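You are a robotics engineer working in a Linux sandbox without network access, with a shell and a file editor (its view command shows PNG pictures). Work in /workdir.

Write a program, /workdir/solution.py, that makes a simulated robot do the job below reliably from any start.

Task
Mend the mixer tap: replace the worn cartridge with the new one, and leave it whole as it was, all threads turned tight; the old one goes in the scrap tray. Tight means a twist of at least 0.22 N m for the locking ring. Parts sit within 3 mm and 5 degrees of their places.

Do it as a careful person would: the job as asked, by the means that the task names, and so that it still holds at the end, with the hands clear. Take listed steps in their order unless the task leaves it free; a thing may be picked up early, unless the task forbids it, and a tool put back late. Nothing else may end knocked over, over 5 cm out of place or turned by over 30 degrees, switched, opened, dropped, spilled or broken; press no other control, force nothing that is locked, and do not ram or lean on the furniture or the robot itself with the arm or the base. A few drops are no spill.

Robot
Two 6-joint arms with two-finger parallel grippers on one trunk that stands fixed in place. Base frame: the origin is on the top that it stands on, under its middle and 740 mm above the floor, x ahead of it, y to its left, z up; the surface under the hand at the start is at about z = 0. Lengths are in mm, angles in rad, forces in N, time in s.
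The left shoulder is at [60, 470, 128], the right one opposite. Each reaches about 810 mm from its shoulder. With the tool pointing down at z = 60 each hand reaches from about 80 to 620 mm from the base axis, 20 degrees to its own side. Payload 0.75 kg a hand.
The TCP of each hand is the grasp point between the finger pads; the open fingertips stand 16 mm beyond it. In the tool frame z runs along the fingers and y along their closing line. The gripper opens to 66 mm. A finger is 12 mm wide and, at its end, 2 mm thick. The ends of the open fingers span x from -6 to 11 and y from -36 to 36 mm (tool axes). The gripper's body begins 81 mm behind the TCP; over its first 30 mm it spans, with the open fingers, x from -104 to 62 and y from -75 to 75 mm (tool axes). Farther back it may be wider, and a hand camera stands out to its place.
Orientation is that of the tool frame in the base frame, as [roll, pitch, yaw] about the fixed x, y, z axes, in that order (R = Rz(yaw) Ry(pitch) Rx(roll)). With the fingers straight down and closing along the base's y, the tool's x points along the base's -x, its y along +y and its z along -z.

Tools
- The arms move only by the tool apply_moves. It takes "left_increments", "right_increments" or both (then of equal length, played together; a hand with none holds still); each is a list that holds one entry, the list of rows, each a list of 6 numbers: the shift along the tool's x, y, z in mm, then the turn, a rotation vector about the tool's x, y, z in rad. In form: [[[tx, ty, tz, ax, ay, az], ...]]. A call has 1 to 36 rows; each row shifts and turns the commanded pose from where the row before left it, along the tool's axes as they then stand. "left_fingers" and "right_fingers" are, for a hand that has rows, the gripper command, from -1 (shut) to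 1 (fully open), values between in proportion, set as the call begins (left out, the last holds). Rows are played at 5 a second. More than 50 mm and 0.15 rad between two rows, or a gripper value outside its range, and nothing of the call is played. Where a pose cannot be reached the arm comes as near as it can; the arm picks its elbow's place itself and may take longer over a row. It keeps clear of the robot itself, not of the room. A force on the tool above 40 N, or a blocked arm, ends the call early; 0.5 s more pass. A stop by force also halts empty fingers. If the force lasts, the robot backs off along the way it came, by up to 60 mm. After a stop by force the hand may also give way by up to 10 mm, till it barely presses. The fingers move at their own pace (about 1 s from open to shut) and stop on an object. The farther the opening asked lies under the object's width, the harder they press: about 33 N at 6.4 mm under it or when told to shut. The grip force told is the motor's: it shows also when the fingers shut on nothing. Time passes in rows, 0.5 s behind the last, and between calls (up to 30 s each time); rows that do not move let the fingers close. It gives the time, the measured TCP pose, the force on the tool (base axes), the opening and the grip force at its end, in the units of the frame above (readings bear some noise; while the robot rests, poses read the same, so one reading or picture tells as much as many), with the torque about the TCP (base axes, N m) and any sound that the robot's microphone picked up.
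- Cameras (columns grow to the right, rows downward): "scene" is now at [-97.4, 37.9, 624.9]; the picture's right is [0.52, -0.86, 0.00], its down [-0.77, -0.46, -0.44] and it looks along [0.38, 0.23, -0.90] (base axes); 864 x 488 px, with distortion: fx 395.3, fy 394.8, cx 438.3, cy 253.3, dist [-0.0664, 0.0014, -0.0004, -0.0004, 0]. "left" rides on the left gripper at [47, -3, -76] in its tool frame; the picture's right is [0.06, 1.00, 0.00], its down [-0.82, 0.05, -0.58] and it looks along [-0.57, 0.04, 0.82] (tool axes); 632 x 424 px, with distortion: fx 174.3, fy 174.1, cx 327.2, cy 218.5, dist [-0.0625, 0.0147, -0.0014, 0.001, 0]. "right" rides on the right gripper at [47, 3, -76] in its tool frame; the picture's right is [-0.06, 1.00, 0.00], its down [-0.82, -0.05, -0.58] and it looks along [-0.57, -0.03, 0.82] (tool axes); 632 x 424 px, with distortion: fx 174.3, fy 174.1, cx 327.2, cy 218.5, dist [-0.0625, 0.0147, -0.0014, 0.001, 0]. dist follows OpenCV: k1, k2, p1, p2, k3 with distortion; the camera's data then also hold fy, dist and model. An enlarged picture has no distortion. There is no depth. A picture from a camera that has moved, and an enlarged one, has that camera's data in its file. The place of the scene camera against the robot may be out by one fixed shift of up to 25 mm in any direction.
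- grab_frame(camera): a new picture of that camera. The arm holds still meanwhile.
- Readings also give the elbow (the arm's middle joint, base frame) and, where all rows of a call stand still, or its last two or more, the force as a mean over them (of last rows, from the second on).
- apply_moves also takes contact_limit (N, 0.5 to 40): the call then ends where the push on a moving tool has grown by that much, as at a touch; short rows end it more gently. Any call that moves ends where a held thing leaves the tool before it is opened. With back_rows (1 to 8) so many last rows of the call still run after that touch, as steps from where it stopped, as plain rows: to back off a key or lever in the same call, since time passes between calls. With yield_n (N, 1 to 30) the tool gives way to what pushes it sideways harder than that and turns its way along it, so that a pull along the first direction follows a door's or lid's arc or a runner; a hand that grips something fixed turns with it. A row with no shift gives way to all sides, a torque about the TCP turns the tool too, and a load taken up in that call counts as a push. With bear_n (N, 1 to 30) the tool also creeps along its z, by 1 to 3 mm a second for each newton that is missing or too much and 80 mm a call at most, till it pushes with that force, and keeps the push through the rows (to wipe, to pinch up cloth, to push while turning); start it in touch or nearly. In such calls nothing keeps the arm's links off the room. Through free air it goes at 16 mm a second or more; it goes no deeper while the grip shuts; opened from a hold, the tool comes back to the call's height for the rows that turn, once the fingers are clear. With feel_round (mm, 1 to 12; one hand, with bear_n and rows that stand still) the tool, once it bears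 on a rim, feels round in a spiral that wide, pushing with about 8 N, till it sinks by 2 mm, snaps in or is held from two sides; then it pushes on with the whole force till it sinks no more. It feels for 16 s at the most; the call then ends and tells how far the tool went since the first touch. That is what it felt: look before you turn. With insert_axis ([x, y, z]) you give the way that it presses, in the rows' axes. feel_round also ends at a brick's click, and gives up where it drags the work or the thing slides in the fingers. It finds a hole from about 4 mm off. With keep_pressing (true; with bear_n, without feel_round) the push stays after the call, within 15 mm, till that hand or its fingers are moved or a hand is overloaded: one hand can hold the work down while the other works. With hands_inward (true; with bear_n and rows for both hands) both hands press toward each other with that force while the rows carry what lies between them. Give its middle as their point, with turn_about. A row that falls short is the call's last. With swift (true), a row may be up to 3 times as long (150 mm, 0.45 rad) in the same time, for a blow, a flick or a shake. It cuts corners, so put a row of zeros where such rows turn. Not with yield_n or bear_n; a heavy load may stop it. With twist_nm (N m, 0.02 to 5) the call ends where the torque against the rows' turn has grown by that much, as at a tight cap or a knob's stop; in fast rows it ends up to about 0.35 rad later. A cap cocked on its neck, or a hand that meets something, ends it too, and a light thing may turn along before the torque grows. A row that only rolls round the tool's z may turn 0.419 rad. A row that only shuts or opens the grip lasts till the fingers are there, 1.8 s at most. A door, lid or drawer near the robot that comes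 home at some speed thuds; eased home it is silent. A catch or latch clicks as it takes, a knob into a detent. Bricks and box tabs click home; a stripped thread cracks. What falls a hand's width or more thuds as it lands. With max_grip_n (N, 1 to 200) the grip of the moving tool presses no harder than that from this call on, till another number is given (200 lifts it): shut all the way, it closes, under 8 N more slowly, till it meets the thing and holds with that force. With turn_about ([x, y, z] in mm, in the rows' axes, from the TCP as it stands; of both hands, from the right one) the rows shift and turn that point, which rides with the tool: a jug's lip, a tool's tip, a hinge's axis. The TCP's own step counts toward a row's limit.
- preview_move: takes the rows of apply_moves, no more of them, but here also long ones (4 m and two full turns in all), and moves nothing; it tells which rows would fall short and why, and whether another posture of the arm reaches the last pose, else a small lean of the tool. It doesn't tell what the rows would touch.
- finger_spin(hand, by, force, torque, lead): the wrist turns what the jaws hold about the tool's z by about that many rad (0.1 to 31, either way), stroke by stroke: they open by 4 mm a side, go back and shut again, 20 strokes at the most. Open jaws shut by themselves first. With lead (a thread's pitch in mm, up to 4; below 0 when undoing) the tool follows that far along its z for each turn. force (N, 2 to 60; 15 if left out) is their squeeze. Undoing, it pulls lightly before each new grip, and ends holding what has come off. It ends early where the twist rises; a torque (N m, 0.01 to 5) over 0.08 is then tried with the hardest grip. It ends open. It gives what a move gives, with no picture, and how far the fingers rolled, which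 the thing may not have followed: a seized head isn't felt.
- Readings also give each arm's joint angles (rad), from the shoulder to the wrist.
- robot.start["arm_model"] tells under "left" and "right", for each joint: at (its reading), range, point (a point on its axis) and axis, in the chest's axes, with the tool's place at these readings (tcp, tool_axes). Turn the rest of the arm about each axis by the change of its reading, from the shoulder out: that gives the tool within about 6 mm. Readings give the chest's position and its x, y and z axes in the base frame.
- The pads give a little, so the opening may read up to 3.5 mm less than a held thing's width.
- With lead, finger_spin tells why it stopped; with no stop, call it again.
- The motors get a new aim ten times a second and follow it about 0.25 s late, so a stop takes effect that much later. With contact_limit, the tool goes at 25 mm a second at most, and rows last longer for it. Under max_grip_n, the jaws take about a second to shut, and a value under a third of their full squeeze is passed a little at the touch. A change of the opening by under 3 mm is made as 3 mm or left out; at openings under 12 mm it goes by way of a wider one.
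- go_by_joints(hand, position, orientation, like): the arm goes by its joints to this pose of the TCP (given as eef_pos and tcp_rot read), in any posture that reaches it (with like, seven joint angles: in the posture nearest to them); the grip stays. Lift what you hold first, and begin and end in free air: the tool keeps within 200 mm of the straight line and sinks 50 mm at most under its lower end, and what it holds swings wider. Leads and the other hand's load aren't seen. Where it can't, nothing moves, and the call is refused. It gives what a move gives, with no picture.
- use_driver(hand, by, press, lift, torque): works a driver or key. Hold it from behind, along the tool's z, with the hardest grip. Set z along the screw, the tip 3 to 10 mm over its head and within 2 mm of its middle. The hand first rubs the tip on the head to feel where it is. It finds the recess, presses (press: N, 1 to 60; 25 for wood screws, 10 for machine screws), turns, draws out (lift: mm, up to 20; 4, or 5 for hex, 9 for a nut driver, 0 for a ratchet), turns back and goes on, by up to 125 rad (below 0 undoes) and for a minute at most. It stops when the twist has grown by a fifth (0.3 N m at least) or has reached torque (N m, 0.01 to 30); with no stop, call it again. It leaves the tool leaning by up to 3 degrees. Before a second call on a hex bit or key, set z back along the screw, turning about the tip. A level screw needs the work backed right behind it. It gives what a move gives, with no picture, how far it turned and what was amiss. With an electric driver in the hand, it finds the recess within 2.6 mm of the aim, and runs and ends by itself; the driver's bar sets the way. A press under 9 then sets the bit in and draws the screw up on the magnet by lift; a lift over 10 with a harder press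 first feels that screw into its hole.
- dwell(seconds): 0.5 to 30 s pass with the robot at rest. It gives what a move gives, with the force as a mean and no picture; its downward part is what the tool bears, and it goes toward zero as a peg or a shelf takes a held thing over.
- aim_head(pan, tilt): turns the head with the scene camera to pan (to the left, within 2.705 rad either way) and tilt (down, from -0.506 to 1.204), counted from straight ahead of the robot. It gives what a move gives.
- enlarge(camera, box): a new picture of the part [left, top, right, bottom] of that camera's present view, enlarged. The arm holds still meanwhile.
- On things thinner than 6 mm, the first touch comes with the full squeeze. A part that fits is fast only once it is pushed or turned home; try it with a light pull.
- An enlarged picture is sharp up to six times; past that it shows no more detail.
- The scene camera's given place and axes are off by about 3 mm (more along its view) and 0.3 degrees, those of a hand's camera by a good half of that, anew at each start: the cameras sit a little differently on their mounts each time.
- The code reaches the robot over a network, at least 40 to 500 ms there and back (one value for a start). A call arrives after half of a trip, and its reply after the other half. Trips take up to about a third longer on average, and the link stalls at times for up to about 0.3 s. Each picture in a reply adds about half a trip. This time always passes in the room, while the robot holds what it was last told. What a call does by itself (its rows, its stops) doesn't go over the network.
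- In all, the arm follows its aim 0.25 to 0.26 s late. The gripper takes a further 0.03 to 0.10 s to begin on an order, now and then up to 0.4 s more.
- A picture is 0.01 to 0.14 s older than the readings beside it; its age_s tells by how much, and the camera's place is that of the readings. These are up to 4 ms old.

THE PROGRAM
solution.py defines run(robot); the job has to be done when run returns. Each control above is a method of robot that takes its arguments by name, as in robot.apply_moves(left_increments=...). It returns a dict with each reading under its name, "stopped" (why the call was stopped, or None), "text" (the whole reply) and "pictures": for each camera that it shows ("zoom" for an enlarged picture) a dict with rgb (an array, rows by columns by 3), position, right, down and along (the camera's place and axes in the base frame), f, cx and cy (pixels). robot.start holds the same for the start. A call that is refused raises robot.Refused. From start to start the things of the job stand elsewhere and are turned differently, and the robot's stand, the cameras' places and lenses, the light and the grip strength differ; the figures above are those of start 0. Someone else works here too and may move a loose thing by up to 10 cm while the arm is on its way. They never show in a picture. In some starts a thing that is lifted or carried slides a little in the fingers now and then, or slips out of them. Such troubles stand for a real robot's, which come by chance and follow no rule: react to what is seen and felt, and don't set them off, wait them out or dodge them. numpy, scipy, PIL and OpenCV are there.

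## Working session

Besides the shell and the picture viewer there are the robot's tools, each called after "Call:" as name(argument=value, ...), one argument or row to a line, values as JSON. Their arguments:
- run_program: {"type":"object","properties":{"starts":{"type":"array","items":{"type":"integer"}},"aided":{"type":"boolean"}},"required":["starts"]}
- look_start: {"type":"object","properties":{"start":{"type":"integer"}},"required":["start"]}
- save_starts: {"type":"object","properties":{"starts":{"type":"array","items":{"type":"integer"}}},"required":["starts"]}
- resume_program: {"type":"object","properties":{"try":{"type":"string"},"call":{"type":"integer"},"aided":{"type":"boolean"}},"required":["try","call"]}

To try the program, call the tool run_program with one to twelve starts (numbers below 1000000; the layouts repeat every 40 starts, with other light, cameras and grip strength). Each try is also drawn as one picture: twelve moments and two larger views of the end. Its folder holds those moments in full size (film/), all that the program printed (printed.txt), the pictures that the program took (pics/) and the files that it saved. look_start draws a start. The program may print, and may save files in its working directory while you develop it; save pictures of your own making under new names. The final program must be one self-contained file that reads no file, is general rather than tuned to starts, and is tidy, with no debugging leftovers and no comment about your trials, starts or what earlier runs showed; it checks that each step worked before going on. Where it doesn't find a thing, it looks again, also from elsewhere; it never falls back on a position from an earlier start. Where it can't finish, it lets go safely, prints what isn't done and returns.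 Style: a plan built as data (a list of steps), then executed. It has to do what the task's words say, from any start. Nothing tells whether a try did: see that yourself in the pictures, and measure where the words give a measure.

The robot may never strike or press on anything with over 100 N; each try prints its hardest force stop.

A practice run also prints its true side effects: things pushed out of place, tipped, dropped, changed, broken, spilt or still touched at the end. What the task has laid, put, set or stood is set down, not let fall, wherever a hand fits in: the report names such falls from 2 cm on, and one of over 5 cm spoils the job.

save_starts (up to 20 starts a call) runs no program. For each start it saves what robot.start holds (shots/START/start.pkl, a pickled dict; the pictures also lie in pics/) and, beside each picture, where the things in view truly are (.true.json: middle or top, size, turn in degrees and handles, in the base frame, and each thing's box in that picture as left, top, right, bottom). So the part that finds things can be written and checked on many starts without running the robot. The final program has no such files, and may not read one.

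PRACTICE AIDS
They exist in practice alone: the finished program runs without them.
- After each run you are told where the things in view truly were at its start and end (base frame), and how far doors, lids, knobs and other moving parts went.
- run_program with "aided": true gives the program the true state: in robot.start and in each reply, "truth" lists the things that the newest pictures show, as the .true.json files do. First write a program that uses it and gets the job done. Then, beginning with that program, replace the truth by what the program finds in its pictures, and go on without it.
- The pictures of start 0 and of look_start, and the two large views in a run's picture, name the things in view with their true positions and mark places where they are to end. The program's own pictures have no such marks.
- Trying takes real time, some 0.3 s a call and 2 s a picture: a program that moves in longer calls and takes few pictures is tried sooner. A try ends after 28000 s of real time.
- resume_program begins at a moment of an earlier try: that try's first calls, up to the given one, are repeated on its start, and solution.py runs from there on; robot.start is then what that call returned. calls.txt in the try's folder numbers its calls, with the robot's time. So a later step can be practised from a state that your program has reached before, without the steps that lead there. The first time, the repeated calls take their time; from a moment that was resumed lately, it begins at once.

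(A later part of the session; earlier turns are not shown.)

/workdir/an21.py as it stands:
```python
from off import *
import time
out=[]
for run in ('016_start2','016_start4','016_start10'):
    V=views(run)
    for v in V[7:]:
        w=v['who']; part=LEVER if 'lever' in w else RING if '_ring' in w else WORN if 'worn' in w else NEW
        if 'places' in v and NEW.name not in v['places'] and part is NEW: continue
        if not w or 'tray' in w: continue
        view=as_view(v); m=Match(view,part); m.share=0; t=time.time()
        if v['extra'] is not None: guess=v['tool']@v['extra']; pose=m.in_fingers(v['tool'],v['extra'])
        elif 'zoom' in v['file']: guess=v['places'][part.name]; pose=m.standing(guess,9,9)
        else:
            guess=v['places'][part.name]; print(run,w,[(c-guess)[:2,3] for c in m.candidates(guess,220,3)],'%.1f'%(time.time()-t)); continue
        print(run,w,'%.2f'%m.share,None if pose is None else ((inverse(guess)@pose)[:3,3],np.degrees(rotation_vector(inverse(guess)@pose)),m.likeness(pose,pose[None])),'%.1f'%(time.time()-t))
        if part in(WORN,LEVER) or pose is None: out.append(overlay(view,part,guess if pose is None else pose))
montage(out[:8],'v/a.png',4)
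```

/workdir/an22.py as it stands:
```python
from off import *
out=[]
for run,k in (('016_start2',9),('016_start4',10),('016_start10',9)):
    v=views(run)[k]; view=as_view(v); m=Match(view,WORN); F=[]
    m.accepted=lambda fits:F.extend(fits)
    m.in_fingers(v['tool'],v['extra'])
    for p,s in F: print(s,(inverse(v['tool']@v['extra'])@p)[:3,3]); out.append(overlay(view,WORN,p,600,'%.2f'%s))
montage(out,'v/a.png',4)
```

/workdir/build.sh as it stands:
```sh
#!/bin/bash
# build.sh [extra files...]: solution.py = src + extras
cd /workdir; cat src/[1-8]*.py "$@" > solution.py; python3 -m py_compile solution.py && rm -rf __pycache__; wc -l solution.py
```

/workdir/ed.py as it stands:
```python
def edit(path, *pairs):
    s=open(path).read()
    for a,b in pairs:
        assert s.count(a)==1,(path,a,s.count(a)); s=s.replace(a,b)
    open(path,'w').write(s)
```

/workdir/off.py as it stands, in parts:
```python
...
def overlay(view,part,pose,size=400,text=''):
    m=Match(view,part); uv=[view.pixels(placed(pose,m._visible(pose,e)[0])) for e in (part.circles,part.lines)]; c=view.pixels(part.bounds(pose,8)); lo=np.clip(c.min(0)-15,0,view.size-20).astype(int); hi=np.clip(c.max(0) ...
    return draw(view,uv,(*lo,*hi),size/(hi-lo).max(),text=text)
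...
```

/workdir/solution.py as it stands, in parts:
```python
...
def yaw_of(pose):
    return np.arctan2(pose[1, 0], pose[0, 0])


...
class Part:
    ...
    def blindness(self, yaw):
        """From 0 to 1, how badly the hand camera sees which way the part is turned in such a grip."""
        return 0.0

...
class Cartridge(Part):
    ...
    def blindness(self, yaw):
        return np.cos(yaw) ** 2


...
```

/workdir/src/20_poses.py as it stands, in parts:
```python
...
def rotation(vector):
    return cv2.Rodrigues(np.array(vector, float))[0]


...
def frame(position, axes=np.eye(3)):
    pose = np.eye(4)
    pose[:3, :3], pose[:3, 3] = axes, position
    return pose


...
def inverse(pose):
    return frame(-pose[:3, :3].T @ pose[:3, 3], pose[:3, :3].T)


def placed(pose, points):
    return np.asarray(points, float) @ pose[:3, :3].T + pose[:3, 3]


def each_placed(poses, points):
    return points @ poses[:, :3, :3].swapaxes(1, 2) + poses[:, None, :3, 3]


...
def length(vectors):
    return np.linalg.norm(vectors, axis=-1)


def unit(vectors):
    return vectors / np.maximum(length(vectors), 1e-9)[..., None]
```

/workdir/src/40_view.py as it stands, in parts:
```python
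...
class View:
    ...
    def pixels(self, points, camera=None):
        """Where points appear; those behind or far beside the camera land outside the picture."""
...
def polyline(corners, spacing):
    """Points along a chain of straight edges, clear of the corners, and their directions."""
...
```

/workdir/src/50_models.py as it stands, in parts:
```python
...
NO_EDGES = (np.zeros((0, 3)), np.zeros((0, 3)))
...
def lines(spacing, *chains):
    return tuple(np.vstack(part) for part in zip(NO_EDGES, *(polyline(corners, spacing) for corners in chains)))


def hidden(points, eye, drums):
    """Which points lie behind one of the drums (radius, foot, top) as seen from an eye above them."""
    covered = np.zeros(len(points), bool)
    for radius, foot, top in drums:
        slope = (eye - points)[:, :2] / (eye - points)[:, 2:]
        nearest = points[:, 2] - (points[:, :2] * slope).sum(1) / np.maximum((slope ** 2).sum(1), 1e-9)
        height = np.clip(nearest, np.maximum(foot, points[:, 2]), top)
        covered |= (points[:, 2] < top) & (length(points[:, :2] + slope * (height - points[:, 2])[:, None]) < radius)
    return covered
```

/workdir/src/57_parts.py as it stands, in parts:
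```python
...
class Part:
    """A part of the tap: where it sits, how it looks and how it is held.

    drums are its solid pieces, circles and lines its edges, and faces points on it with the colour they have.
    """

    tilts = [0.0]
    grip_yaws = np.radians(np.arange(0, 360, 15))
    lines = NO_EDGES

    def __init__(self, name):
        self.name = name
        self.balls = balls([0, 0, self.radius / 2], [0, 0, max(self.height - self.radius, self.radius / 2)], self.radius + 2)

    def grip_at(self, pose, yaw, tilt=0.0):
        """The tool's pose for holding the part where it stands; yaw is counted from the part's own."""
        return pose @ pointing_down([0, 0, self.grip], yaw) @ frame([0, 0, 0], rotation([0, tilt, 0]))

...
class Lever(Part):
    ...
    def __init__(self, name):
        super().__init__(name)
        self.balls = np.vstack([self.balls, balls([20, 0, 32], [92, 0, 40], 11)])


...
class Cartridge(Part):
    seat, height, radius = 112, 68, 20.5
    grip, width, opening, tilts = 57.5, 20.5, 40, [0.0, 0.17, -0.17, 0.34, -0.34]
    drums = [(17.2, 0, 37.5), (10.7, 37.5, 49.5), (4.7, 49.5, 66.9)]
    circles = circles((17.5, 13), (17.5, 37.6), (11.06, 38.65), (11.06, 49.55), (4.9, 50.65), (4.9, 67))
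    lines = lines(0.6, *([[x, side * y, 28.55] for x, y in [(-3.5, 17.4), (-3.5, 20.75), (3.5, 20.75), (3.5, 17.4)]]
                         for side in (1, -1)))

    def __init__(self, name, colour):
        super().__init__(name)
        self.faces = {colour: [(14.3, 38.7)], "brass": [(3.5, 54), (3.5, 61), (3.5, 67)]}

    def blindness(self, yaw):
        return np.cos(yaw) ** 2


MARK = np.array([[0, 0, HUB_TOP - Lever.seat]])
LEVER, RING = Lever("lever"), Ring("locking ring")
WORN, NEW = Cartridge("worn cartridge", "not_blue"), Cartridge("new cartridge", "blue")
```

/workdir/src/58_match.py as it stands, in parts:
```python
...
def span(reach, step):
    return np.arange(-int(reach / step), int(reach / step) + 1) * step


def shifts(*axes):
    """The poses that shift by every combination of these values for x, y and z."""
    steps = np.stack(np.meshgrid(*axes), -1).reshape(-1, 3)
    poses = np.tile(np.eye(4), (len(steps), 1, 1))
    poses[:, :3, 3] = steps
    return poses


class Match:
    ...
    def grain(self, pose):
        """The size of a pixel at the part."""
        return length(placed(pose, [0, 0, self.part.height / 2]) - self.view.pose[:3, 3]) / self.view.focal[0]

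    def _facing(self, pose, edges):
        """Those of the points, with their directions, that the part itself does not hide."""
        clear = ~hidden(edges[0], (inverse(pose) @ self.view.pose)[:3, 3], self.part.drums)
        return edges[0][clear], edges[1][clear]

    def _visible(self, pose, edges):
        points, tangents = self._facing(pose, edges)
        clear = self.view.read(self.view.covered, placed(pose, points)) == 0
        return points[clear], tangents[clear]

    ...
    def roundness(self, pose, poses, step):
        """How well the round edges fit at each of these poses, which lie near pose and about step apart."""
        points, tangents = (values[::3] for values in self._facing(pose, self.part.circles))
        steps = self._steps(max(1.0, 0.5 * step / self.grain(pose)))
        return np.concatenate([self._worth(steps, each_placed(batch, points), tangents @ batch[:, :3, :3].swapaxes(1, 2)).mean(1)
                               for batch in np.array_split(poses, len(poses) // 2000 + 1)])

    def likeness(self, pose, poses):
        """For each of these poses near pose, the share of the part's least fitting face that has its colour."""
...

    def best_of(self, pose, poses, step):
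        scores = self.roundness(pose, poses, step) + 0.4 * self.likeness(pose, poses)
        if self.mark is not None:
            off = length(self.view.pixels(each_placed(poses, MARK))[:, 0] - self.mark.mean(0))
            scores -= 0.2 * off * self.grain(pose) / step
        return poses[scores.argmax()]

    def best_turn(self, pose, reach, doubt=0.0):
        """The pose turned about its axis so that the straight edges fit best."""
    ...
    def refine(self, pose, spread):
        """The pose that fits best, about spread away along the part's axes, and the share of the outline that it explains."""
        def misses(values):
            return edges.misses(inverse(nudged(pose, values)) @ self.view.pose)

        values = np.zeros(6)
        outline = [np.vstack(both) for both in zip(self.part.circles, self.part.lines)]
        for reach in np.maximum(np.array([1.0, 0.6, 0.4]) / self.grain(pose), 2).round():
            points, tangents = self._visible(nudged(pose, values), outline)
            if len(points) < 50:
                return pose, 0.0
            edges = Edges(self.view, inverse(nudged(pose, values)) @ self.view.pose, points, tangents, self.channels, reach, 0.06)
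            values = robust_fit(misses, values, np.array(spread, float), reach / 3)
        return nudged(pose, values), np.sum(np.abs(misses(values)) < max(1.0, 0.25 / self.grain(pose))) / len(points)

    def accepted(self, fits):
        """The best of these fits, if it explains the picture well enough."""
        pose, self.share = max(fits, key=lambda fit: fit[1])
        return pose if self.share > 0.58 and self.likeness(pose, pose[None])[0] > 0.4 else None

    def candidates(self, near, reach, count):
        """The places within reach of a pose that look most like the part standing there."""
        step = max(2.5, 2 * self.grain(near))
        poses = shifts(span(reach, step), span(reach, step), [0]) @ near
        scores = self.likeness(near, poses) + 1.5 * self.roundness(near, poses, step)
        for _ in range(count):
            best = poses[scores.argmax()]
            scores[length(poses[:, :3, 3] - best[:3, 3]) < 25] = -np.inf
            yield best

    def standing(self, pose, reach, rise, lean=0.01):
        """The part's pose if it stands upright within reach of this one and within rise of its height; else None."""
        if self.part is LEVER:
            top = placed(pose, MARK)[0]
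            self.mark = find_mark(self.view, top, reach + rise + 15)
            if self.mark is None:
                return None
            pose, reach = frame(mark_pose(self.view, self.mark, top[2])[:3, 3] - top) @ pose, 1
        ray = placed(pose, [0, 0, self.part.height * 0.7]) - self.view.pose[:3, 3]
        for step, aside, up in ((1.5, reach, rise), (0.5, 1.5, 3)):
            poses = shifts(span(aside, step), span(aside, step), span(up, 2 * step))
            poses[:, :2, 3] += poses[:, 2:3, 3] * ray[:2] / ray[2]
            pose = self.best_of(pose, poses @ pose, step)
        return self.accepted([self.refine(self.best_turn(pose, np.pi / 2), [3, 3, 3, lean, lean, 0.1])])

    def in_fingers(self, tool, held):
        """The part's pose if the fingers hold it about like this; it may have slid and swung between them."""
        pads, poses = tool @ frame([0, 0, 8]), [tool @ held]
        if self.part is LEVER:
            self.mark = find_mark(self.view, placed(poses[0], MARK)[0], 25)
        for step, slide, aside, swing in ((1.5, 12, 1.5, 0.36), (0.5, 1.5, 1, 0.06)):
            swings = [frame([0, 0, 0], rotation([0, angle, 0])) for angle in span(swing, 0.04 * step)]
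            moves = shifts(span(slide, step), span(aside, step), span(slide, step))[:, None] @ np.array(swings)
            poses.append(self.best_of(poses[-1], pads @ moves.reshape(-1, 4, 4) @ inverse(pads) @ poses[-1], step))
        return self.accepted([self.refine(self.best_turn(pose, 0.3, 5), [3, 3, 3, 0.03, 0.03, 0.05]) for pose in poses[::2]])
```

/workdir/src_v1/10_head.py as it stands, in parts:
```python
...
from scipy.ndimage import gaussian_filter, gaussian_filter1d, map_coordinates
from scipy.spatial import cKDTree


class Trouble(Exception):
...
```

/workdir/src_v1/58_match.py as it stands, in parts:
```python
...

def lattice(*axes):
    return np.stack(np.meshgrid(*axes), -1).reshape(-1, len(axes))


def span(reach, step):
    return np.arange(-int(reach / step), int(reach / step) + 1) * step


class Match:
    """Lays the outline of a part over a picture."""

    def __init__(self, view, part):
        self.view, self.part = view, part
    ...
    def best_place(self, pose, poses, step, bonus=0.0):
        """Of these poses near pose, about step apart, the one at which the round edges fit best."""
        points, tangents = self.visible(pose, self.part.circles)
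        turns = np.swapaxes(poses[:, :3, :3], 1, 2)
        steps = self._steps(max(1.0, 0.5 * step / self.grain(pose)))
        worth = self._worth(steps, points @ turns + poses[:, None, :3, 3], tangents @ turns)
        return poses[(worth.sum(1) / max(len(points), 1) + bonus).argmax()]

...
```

View /workdir/v/a.png

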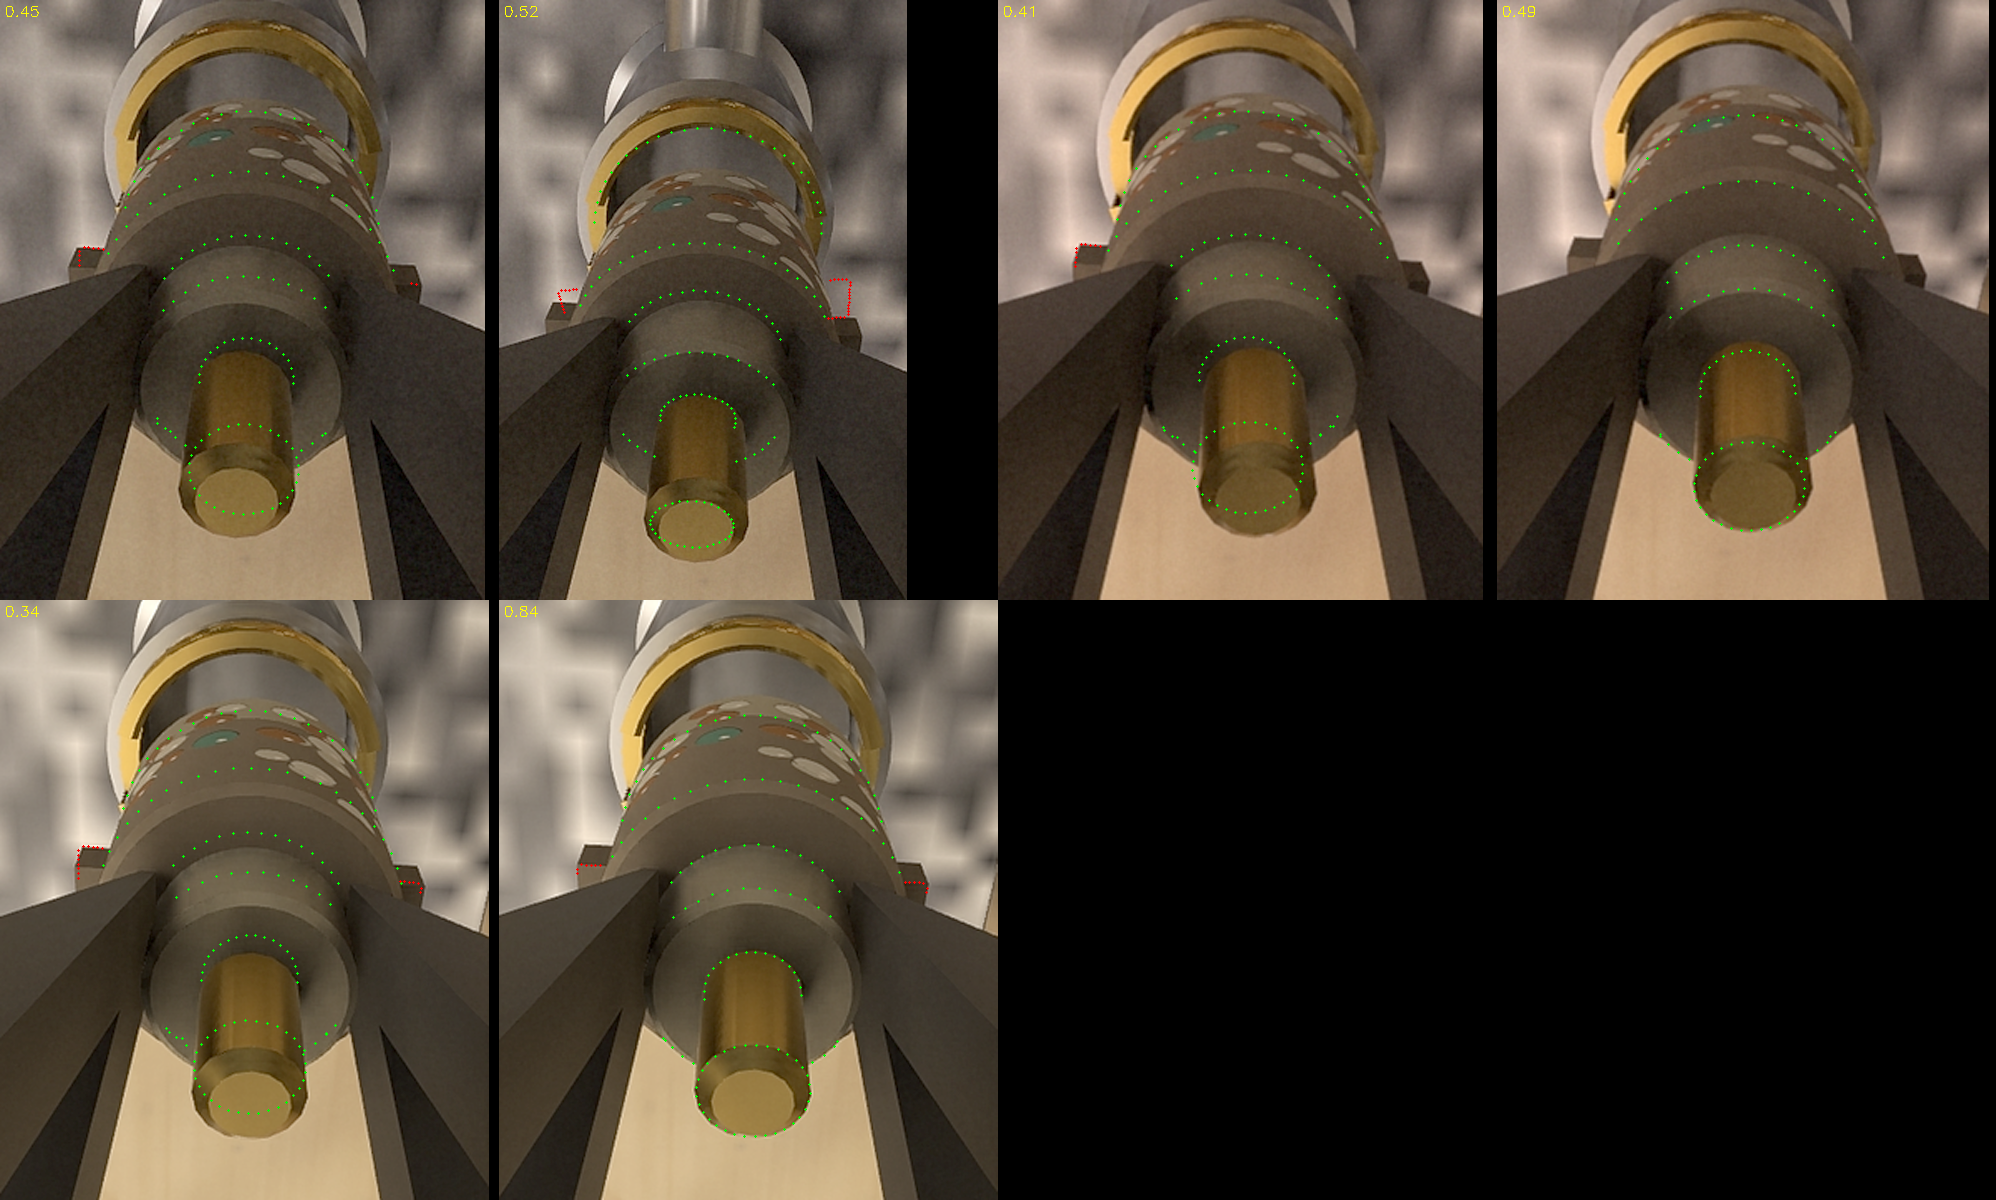

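```bash
cd /workdir && python3 - <<'E'
from ed import edit
edit('src/57_parts.py',
('''    drums = [(17.2, 0, 37.5), (10.7, 37.5, 49.5), (4.7, 49.5, 66.9)]
    circles = circles((17.5, 13), (17.5, 37.6), (11.06, 38.65), (11.06, 49.55), (4.9, 50.65), (4.9, 67))
    lines = lines(0.6, *([[x, side * y, 28.55]''','''    drums = [(17.2, 0, 36.9), (10.7, 37, 48.9), (4.7, 49, 66.4)]
    flanks = [(17.5, 14, 36), (4.9, 51, 66)]
    lines = lines(0.6, *([[x, side * y, 28]'''),
('''    def __init__(self, name, colour):
        super().__init__(name)
        self.faces = {colour: [(14.3, 38.7)], "brass": [(3.5, 54), (3.5, 61), (3.5, 67)]}
''','''    def __init__(self, name, colour, band):
        super().__init__(name)
        self.circles = circles((17.5, band), (17.5, 37), (16.5, 38), (11.05, 38), (11.05, 49), (10, 50),
                               (4.9, 50), (4.9, 66.5), (3.5, 68))
        self.faces = {colour: [(14, 38)], "brass": [(3.5, 54), (3.5, 61), (3.5, 67)]}
'''),
('"not_blue"), Cartridge("new cartridge", "blue")','"not_blue", 1), Cartridge("new cartridge", "blue", 12.5)'),
('    lines = NO_EDGES\n','    lines, flanks = NO_EDGES, []\n'),
('circles and lines its edges, and faces points on it with the colour they have.','circles and lines its edges, flanks the drums whose sides stand out\n    against the ground, and faces circles on it with the colour they have.'),
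('grip, width, opening, tilts = 57.5,','grip, width, opening, tilts = 57,'))
edit('src/50_models.py',
('def hidden(points','''def flank_lines(eye, drums):
    """The straight outlines of drums (radius, foot, top) as seen from an eye."""
    chains = []
    for radius, foot, top in drums:
        for side in (1, -1) if length(eye[:2]) > radius else ():
            angle = np.arctan2(eye[1], eye[0]) + side * np.arccos(radius / length(eye[:2]))
            chains.append([[radius * np.cos(angle), radius * np.sin(angle), z] for z in (foot, top)])
    return lines(1.0, *chains)


def joined(*edges):
    return tuple(np.vstack(part) for part in zip(NO_EDGES, *edges))


def hidden(points'''),
("    return tuple(np.vstack(part) for part in zip(NO_EDGES, *(polyline(corners, spacing) for corners in chains)))","    return joined(*(polyline(corners, spacing) for corners in chains))"))
edit('src/58_match.py',
('''def shifts(*axes):
    """The poses that shift by every combination of these values for x, y and z."""
    steps = np.stack(np.meshgrid(*axes), -1).reshape(-1, 3)
    poses = np.tile(np.eye(4), (len(steps), 1, 1))
    poses[:, :3, 3] = steps
    return poses
''','''def lattice(*axes):
    return np.stack(np.meshgrid(*axes), -1).reshape(-1, len(axes))


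def moved(pose, shifts, turns, pivot):
    """Copies of a pose, each turned about a point and shifted."""
    poses = np.tile(pose, (len(shifts), 1, 1))
    turns = Rotation.from_rotvec(turns).as_matrix()
    poses[:, :3, :3] = turns @ pose[:3, :3]
    poses[:, :3, 3] = pivot + turns @ (pose[:3, 3] - pivot) + shifts
    return poses
'''),
('''    def _visible(self''','''    def _round_edges(self, pose):
        return joined(self.part.circles, flank_lines((inverse(pose) @ self.view.pose)[:3, 3], self.part.flanks))

    def _visible(self'''),
("(values[::3] for values in self._facing(pose, self.part.circles))","(values[::3] for values in self._facing(pose, self._round_edges(pose)))"),
('''    def best_of(self, pose, poses, step):
        scores = self.roundness(pose, poses, step) + 0.4 * self.likeness(pose, poses)
        if self.mark is not None:
            off = length(self.view.pixels(each_placed(poses, MARK))[:, 0] - self.mark.mean(0))
            scores -= 0.2 * off * self.grain(pose) / step
        return poses[scores.argmax()]
''','''    def best_place(self, pose, axes, reaches):
        """The pose at which the round edges fit best, searched from coarse to fine.

        The reaches are: along the first and the second of the axes, along the line of sight, and round the second axis.
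        """
        middle, units = placed(pose, [0, 0, 0.7 * self.part.height]), np.array([1, 1, 2.5, 0.035])
        ways = np.array([axes[:3, 0], axes[:3, 1], unit(middle - self.view.pose[:3, 3])])
        values = lattice(*(span(reach, 2) for reach in reaches / units))
        for step in (2, 1, 0.5):
            poses = moved(pose, (values * units)[:, :3] @ ways, (values * units)[:, 3:] * ways[1], middle)
            scores = self.roundness(pose, poses, step) + 0.4 * self.likeness(pose, poses)
            if self.mark is not None:
                off = length(self.view.pixels(each_placed(poses, MARK))[:, 0] - self.mark.mean(0))
                scores -= 0.2 * off * self.grain(pose) / step
            near = lattice(*([-0.5, 0, 0.5] if reach else [0] for reach in reaches)) * step
            values = np.unique((values[np.argsort(-scores)[:50], None] + near).reshape(-1, 4), axis=0)
        return poses[scores.argmax()]
'''),
("        outline = [np.vstack(both) for both in zip(self.part.circles, self.part.lines)]\n","        outline = joined(self._round_edges(pose), self.part.lines)\n"),
("        poses = shifts(span(reach, step), span(reach, step), [0]) @ near\n","        shifts = lattice(span(reach, step), span(reach, step), [0])\n        poses = moved(near, shifts, 0 * shifts, 0)\n"),
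('''        ray = placed(pose, [0, 0, self.part.height * 0.7]) - self.view.pose[:3, 3]
        for step, aside, up in ((1.5, reach, rise), (0.5, 1.5, 3)):
            poses = shifts(span(aside, step), span(aside, step), span(up, 2 * step))
            poses[:, :2, 3] += poses[:, 2:3, 3] * ray[:2] / ray[2]
            pose = self.best_of(pose, poses @ pose, step)
''','''        pose = self.best_place(pose, np.eye(4), [reach, reach, 1.2 * rise, 0])
'''),
('''        pads, poses = tool @ frame([0, 0, 8]), [tool @ held]
''','''        pose = tool @ held
'''),
("placed(poses[0], MARK)[0], 25)","placed(pose, MARK)[0], 25)"),
('''        for step, slide, aside, swing in ((1.5, 12, 1.5, 0.36), (0.5, 1.5, 1, 0.06)):
            swings = [frame([0, 0, 0], rotation([0, angle, 0])) for angle in span(swing, 0.04 * step)]
            moves = shifts(span(slide, step), span(aside, step), span(slide, step))[:, None] @ np.array(swings)
            poses.append(self.best_of(poses[-1], pads @ moves.reshape(-1, 4, 4) @ inverse(pads) @ poses[-1], step))
''','''        poses = [pose, self.best_place(pose, tool, [14, 2, 15, 0.36])]
'''),
("for pose in poses[::2]])","for pose in poses])"))
edit('src/10_head.py',('from scipy.spatial import cKDTree\n','from scipy.spatial import cKDTree\nfrom scipy.spatial.transform import Rotation\n'))
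E
sed -i 's/for e in (part.circles,part.lines)\]/for e in (m._round_edges(pose),part.lines)]/' off.py
python3 an21.py | sed 's/array//g'; python3 an22.py
```

```text
016_start2 remove_lever/in_hand 0.96 (([ 0.43, -0.07,  1.33]), ([ 0.25,  0.55, -0.17]), ([1.])) 0.3
016_start2 remove_ring/in_hand 0.92 (([ 1.38, -0.07,  3.48]), ([ 0.22, -0.93, -0.01]), ([0.74])) 0.4
016_start2 scrap_worn/in_hand 0.86 (([-0.01,  0.44,  4.17]), ([-0.29,  0.24, -7.83]), ([1.])) 0.6
016_start2 fit_new/pick/sight [([2.81, 0.  ]), ([-219.4 , -106.89]), ([118.14, 168.77])] 1.4
016_start2 fit_new/pick/sight 0.77 (([-1.82, -1.31,  5.11]), ([0.01, 0.07, 0.62]), ([0.71])) 0.3
016_start2 fit_new/pick/sight 0.81 (([-2.76, -0.48,  2.97]), ([-0.09,  0.06,  0.39]), ([0.83])) 0.3
016_start2 fit_new/in_hand 0.89 (([ 0.24, -0.08,  3.26]), ([-0.18,  0.1 ,  0.2 ]), ([1.])) 0.6
016_start2 fit_new/bring_over/in_hand 0.91 (([-1.17, -1.05,  1.39]), ([-0.36,  0.44,  0.36]), ([1.])) 0.6
016_start2 fit_ring/pick/sight [([ 0.  , -3.16]), ([ 3.16, 22.09]), ([-18.93, -34.71])] 1.1
016_start2 fit_ring/pick/sight 0.73 (([ 0.69, -2.02,  1.45]), ([-0.12,  0.06, -0.03]), ([0.94])) 0.1
016_start2 fit_ring/pick/sight 0.87 (([ 0.52, -0.66,  3.32]), ([-0.38,  0.17, -0.12]), ([0.92])) 0.2
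016_start2 fit_ring/in_hand 0.81 (([ 0.18, -0.06,  3.38]), ([-0.12,  0.29,  0.01]), ([0.74])) 0.4
016_start2 fit_ring/bring_over/in_hand 0.81 (([-0.41,  0.95,  3.51]), ([-0.09,  0.34, -0.01]), ([0.71])) 0.4
016_start4 remove_lever/in_hand 0.90 (([1.17, 0.51, 2.06]), ([ 0.19,  0.47, -0.03]), ([0.96])) 0.2
016_start4 remove_ring/in_hand 0.85 (([ 1.22, -0.06,  4.82]), ([ 0.33, -0.86, -0.01]), ([0.69])) 0.5
016_start4 scrap_worn/in_hand 0.87 (([ 0.41, -0.42,  4.96]), ([ 0.25,  0.38, -7.46]), ([1.])) 0.6
016_start4 fit_new/pick/sight [([0., 0.]), ([-142.09,  105.15]), ([  11.37, -196.09])] 1.2
016_start4 fit_new/pick/sight 0.77 (([-0.12, -0.69,  5.73]), ([-0.13, -0.11, -1.66]), ([0.58])) 0.3
016_start4 fit_new/pick/sight 0.79 (([ 0.1 , -0.22,  4.49]), ([ 0.04,  0.24, -0.56]), ([0.89])) 0.3
016_start4 fit_new/in_hand 0.83 (([-0.6 , -0.82,  5.13]), ([-0.59,  0.24,  0.58]), ([1.])) 0.5
016_start4 fit_new/bring_over/in_hand 0.88 (([ 0.15, -0.49,  4.39]), ([-0.49, -0.05,  0.49]), ([1.])) 0.5
016_start4 fit_ring/pick/sight [([0., 0.]), ([208.5 ,  -9.34]), ([149.37, -31.12])] 1.0
016_start4 fit_ring/pick/sight 0.93 (([0.19, 0.16, 1.59]), ([ 0.03, -0.1 , -0.  ]), ([0.62])) 0.1
016_start4 fit_ring/pick/sight 0.88 (([-0.61, -0.8 ,  3.21]), ([-0.47, -0.  , -0.06]), ([0.72])) 0.2
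016_start4 fit_ring/in_hand 0.95 (([-0.26, -1.12,  4.21]), ([-0.42, -0.14,  0.01]), ([0.65])) 0.4
016_start4 fit_ring/bring_over/in_hand 0.85 (([-0.46, -0.93,  3.68]), ([-0.44,  0.13,  0.  ]), ([0.67])) 0.4
016_start10 remove_lever/in_hand 0.91 (([0.69, 0.11, 1.57]), ([0.34, 0.62, 0.61]), ([1.])) 0.2
016_start10 remove_ring/in_hand 0.92 (([1.14, 0.14, 1.37]), ([ 0.01, -0.91, -0.02]), ([0.74])) 0.4
016_start10 scrap_worn/in_hand 0.88 (([0.05, 0.34, 4.95]), ([-0.02, -0.03,  0.06]), ([1.])) 0.6
016_start10 fit_new/pick/sight [([0., 0.]), ([   5.59, -109.05]), ([ 53.13, 212.51])] 1.1
016_start10 fit_new/pick/sight 0.85 (([ 2.01, -0.72,  3.86]), ([-0.07,  0.14,  1.15]), ([1.])) 0.3
016_start10 fit_new/pick/sight 0.88 (([ 1.03, -0.5 ,  3.22]), ([-0.03, -0.07,  1.03]), ([1.])) 0.3
0.44932432432432434 [-0.49  0.61  2.18]
0.8626760563380281 [-0.01  0.44  4.17]
0.37373737373737376 [-0.78 -0.13 -0.05]
0.8692579505300353 [ 0.41 -0.42  4.96]
0.46579804560260585 [-0.48  0.31  1.58]
0.8793103448275862 [0.05 0.34 4.95]
```

View /workdir/v/a.png

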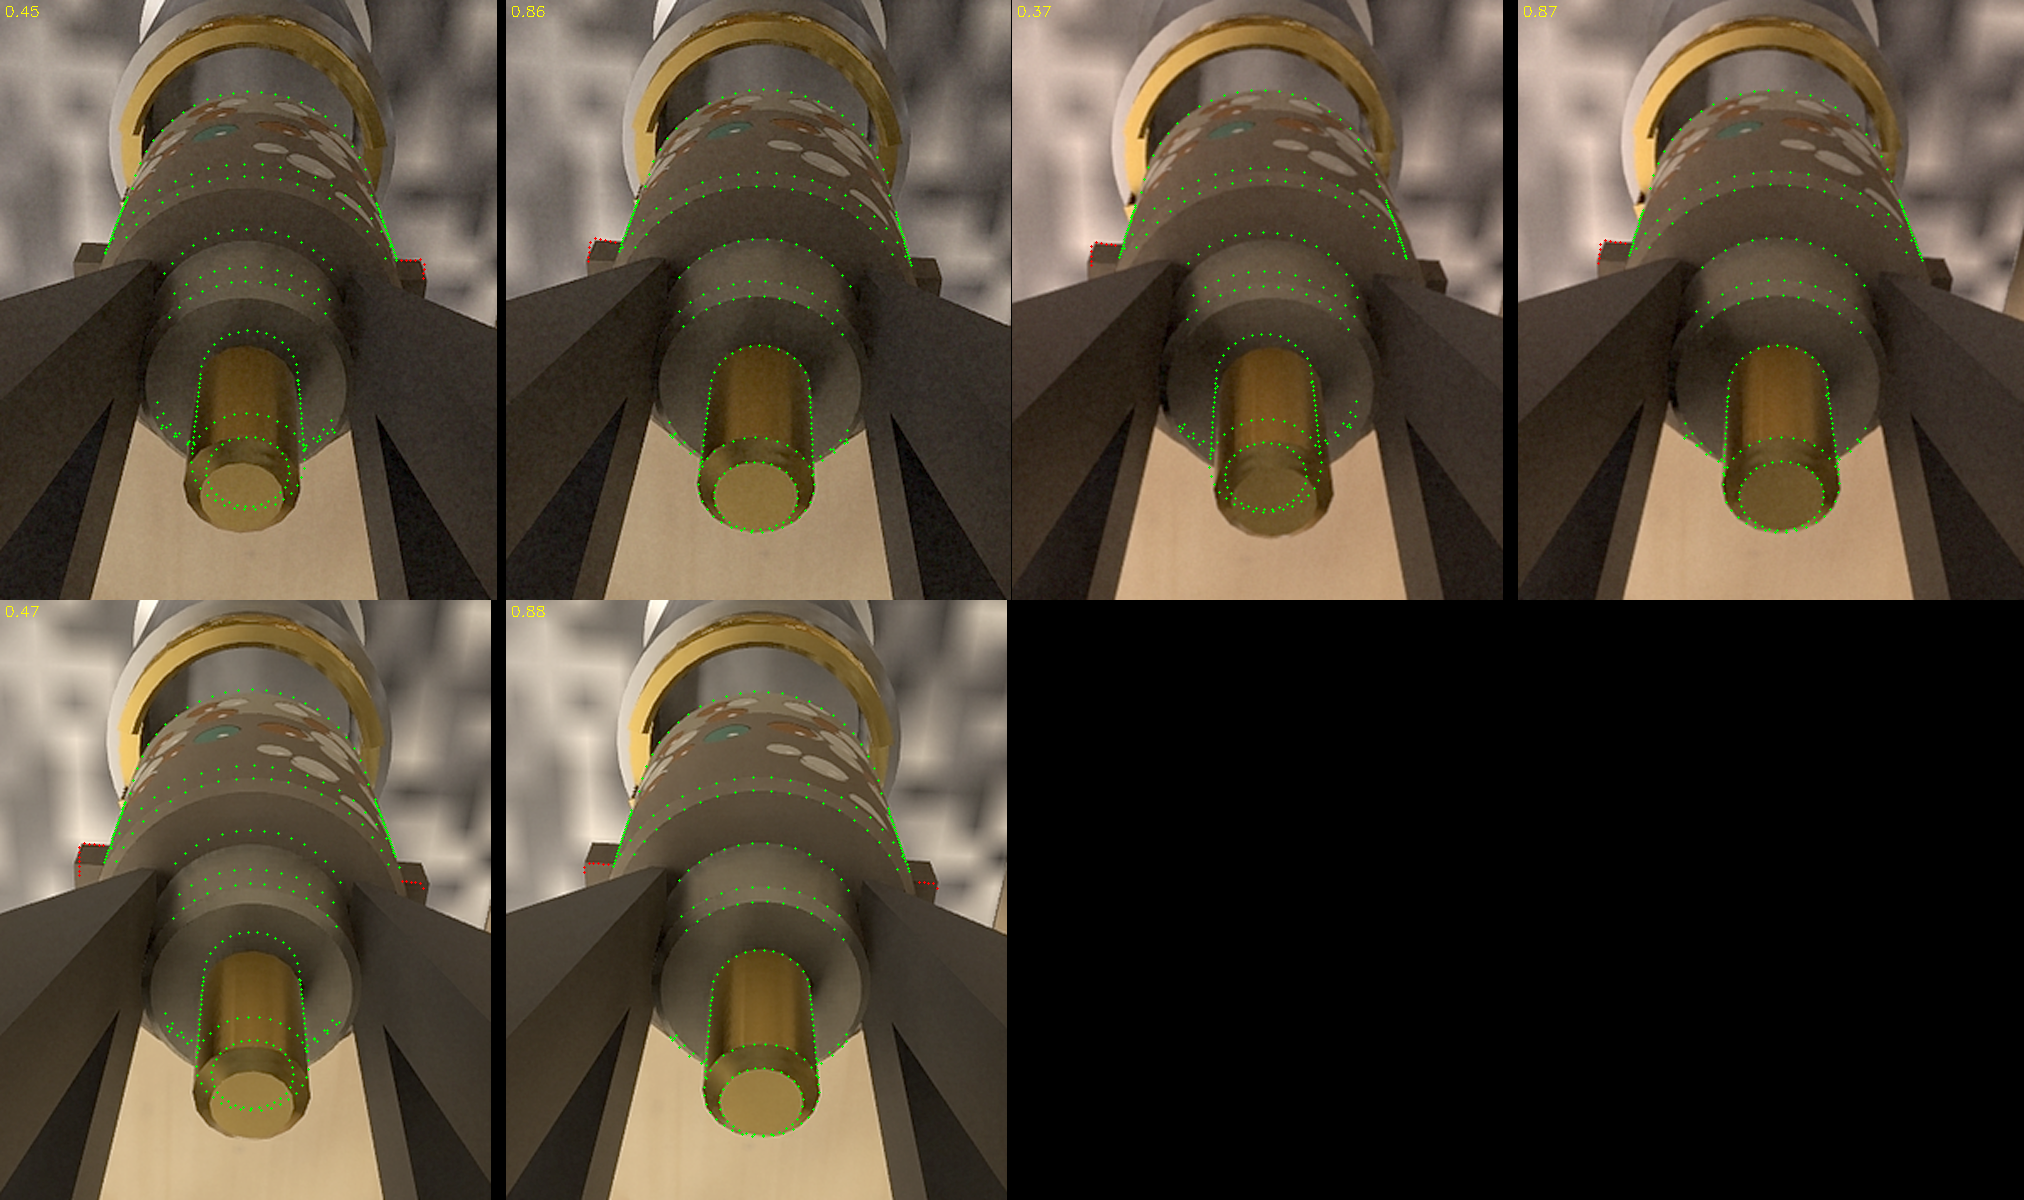

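```bash
cd /workdir && python3 - <<'E'
from ed import edit
edit('src/58_match.py',
("        return self.accepted([self.refine(self.best_turn(pose, 0.3, 5),","        turn = 0.3 * (self.part.blindness(yaw_of(held)) < 0.7)\n        return self.accepted([self.refine(self.best_turn(pose, turn, 5),"))
E
./build.sh dev_tail.py; python3 -m pyflakes solution.py 2>/dev/null | head
```

```text
1718 solution.py
```

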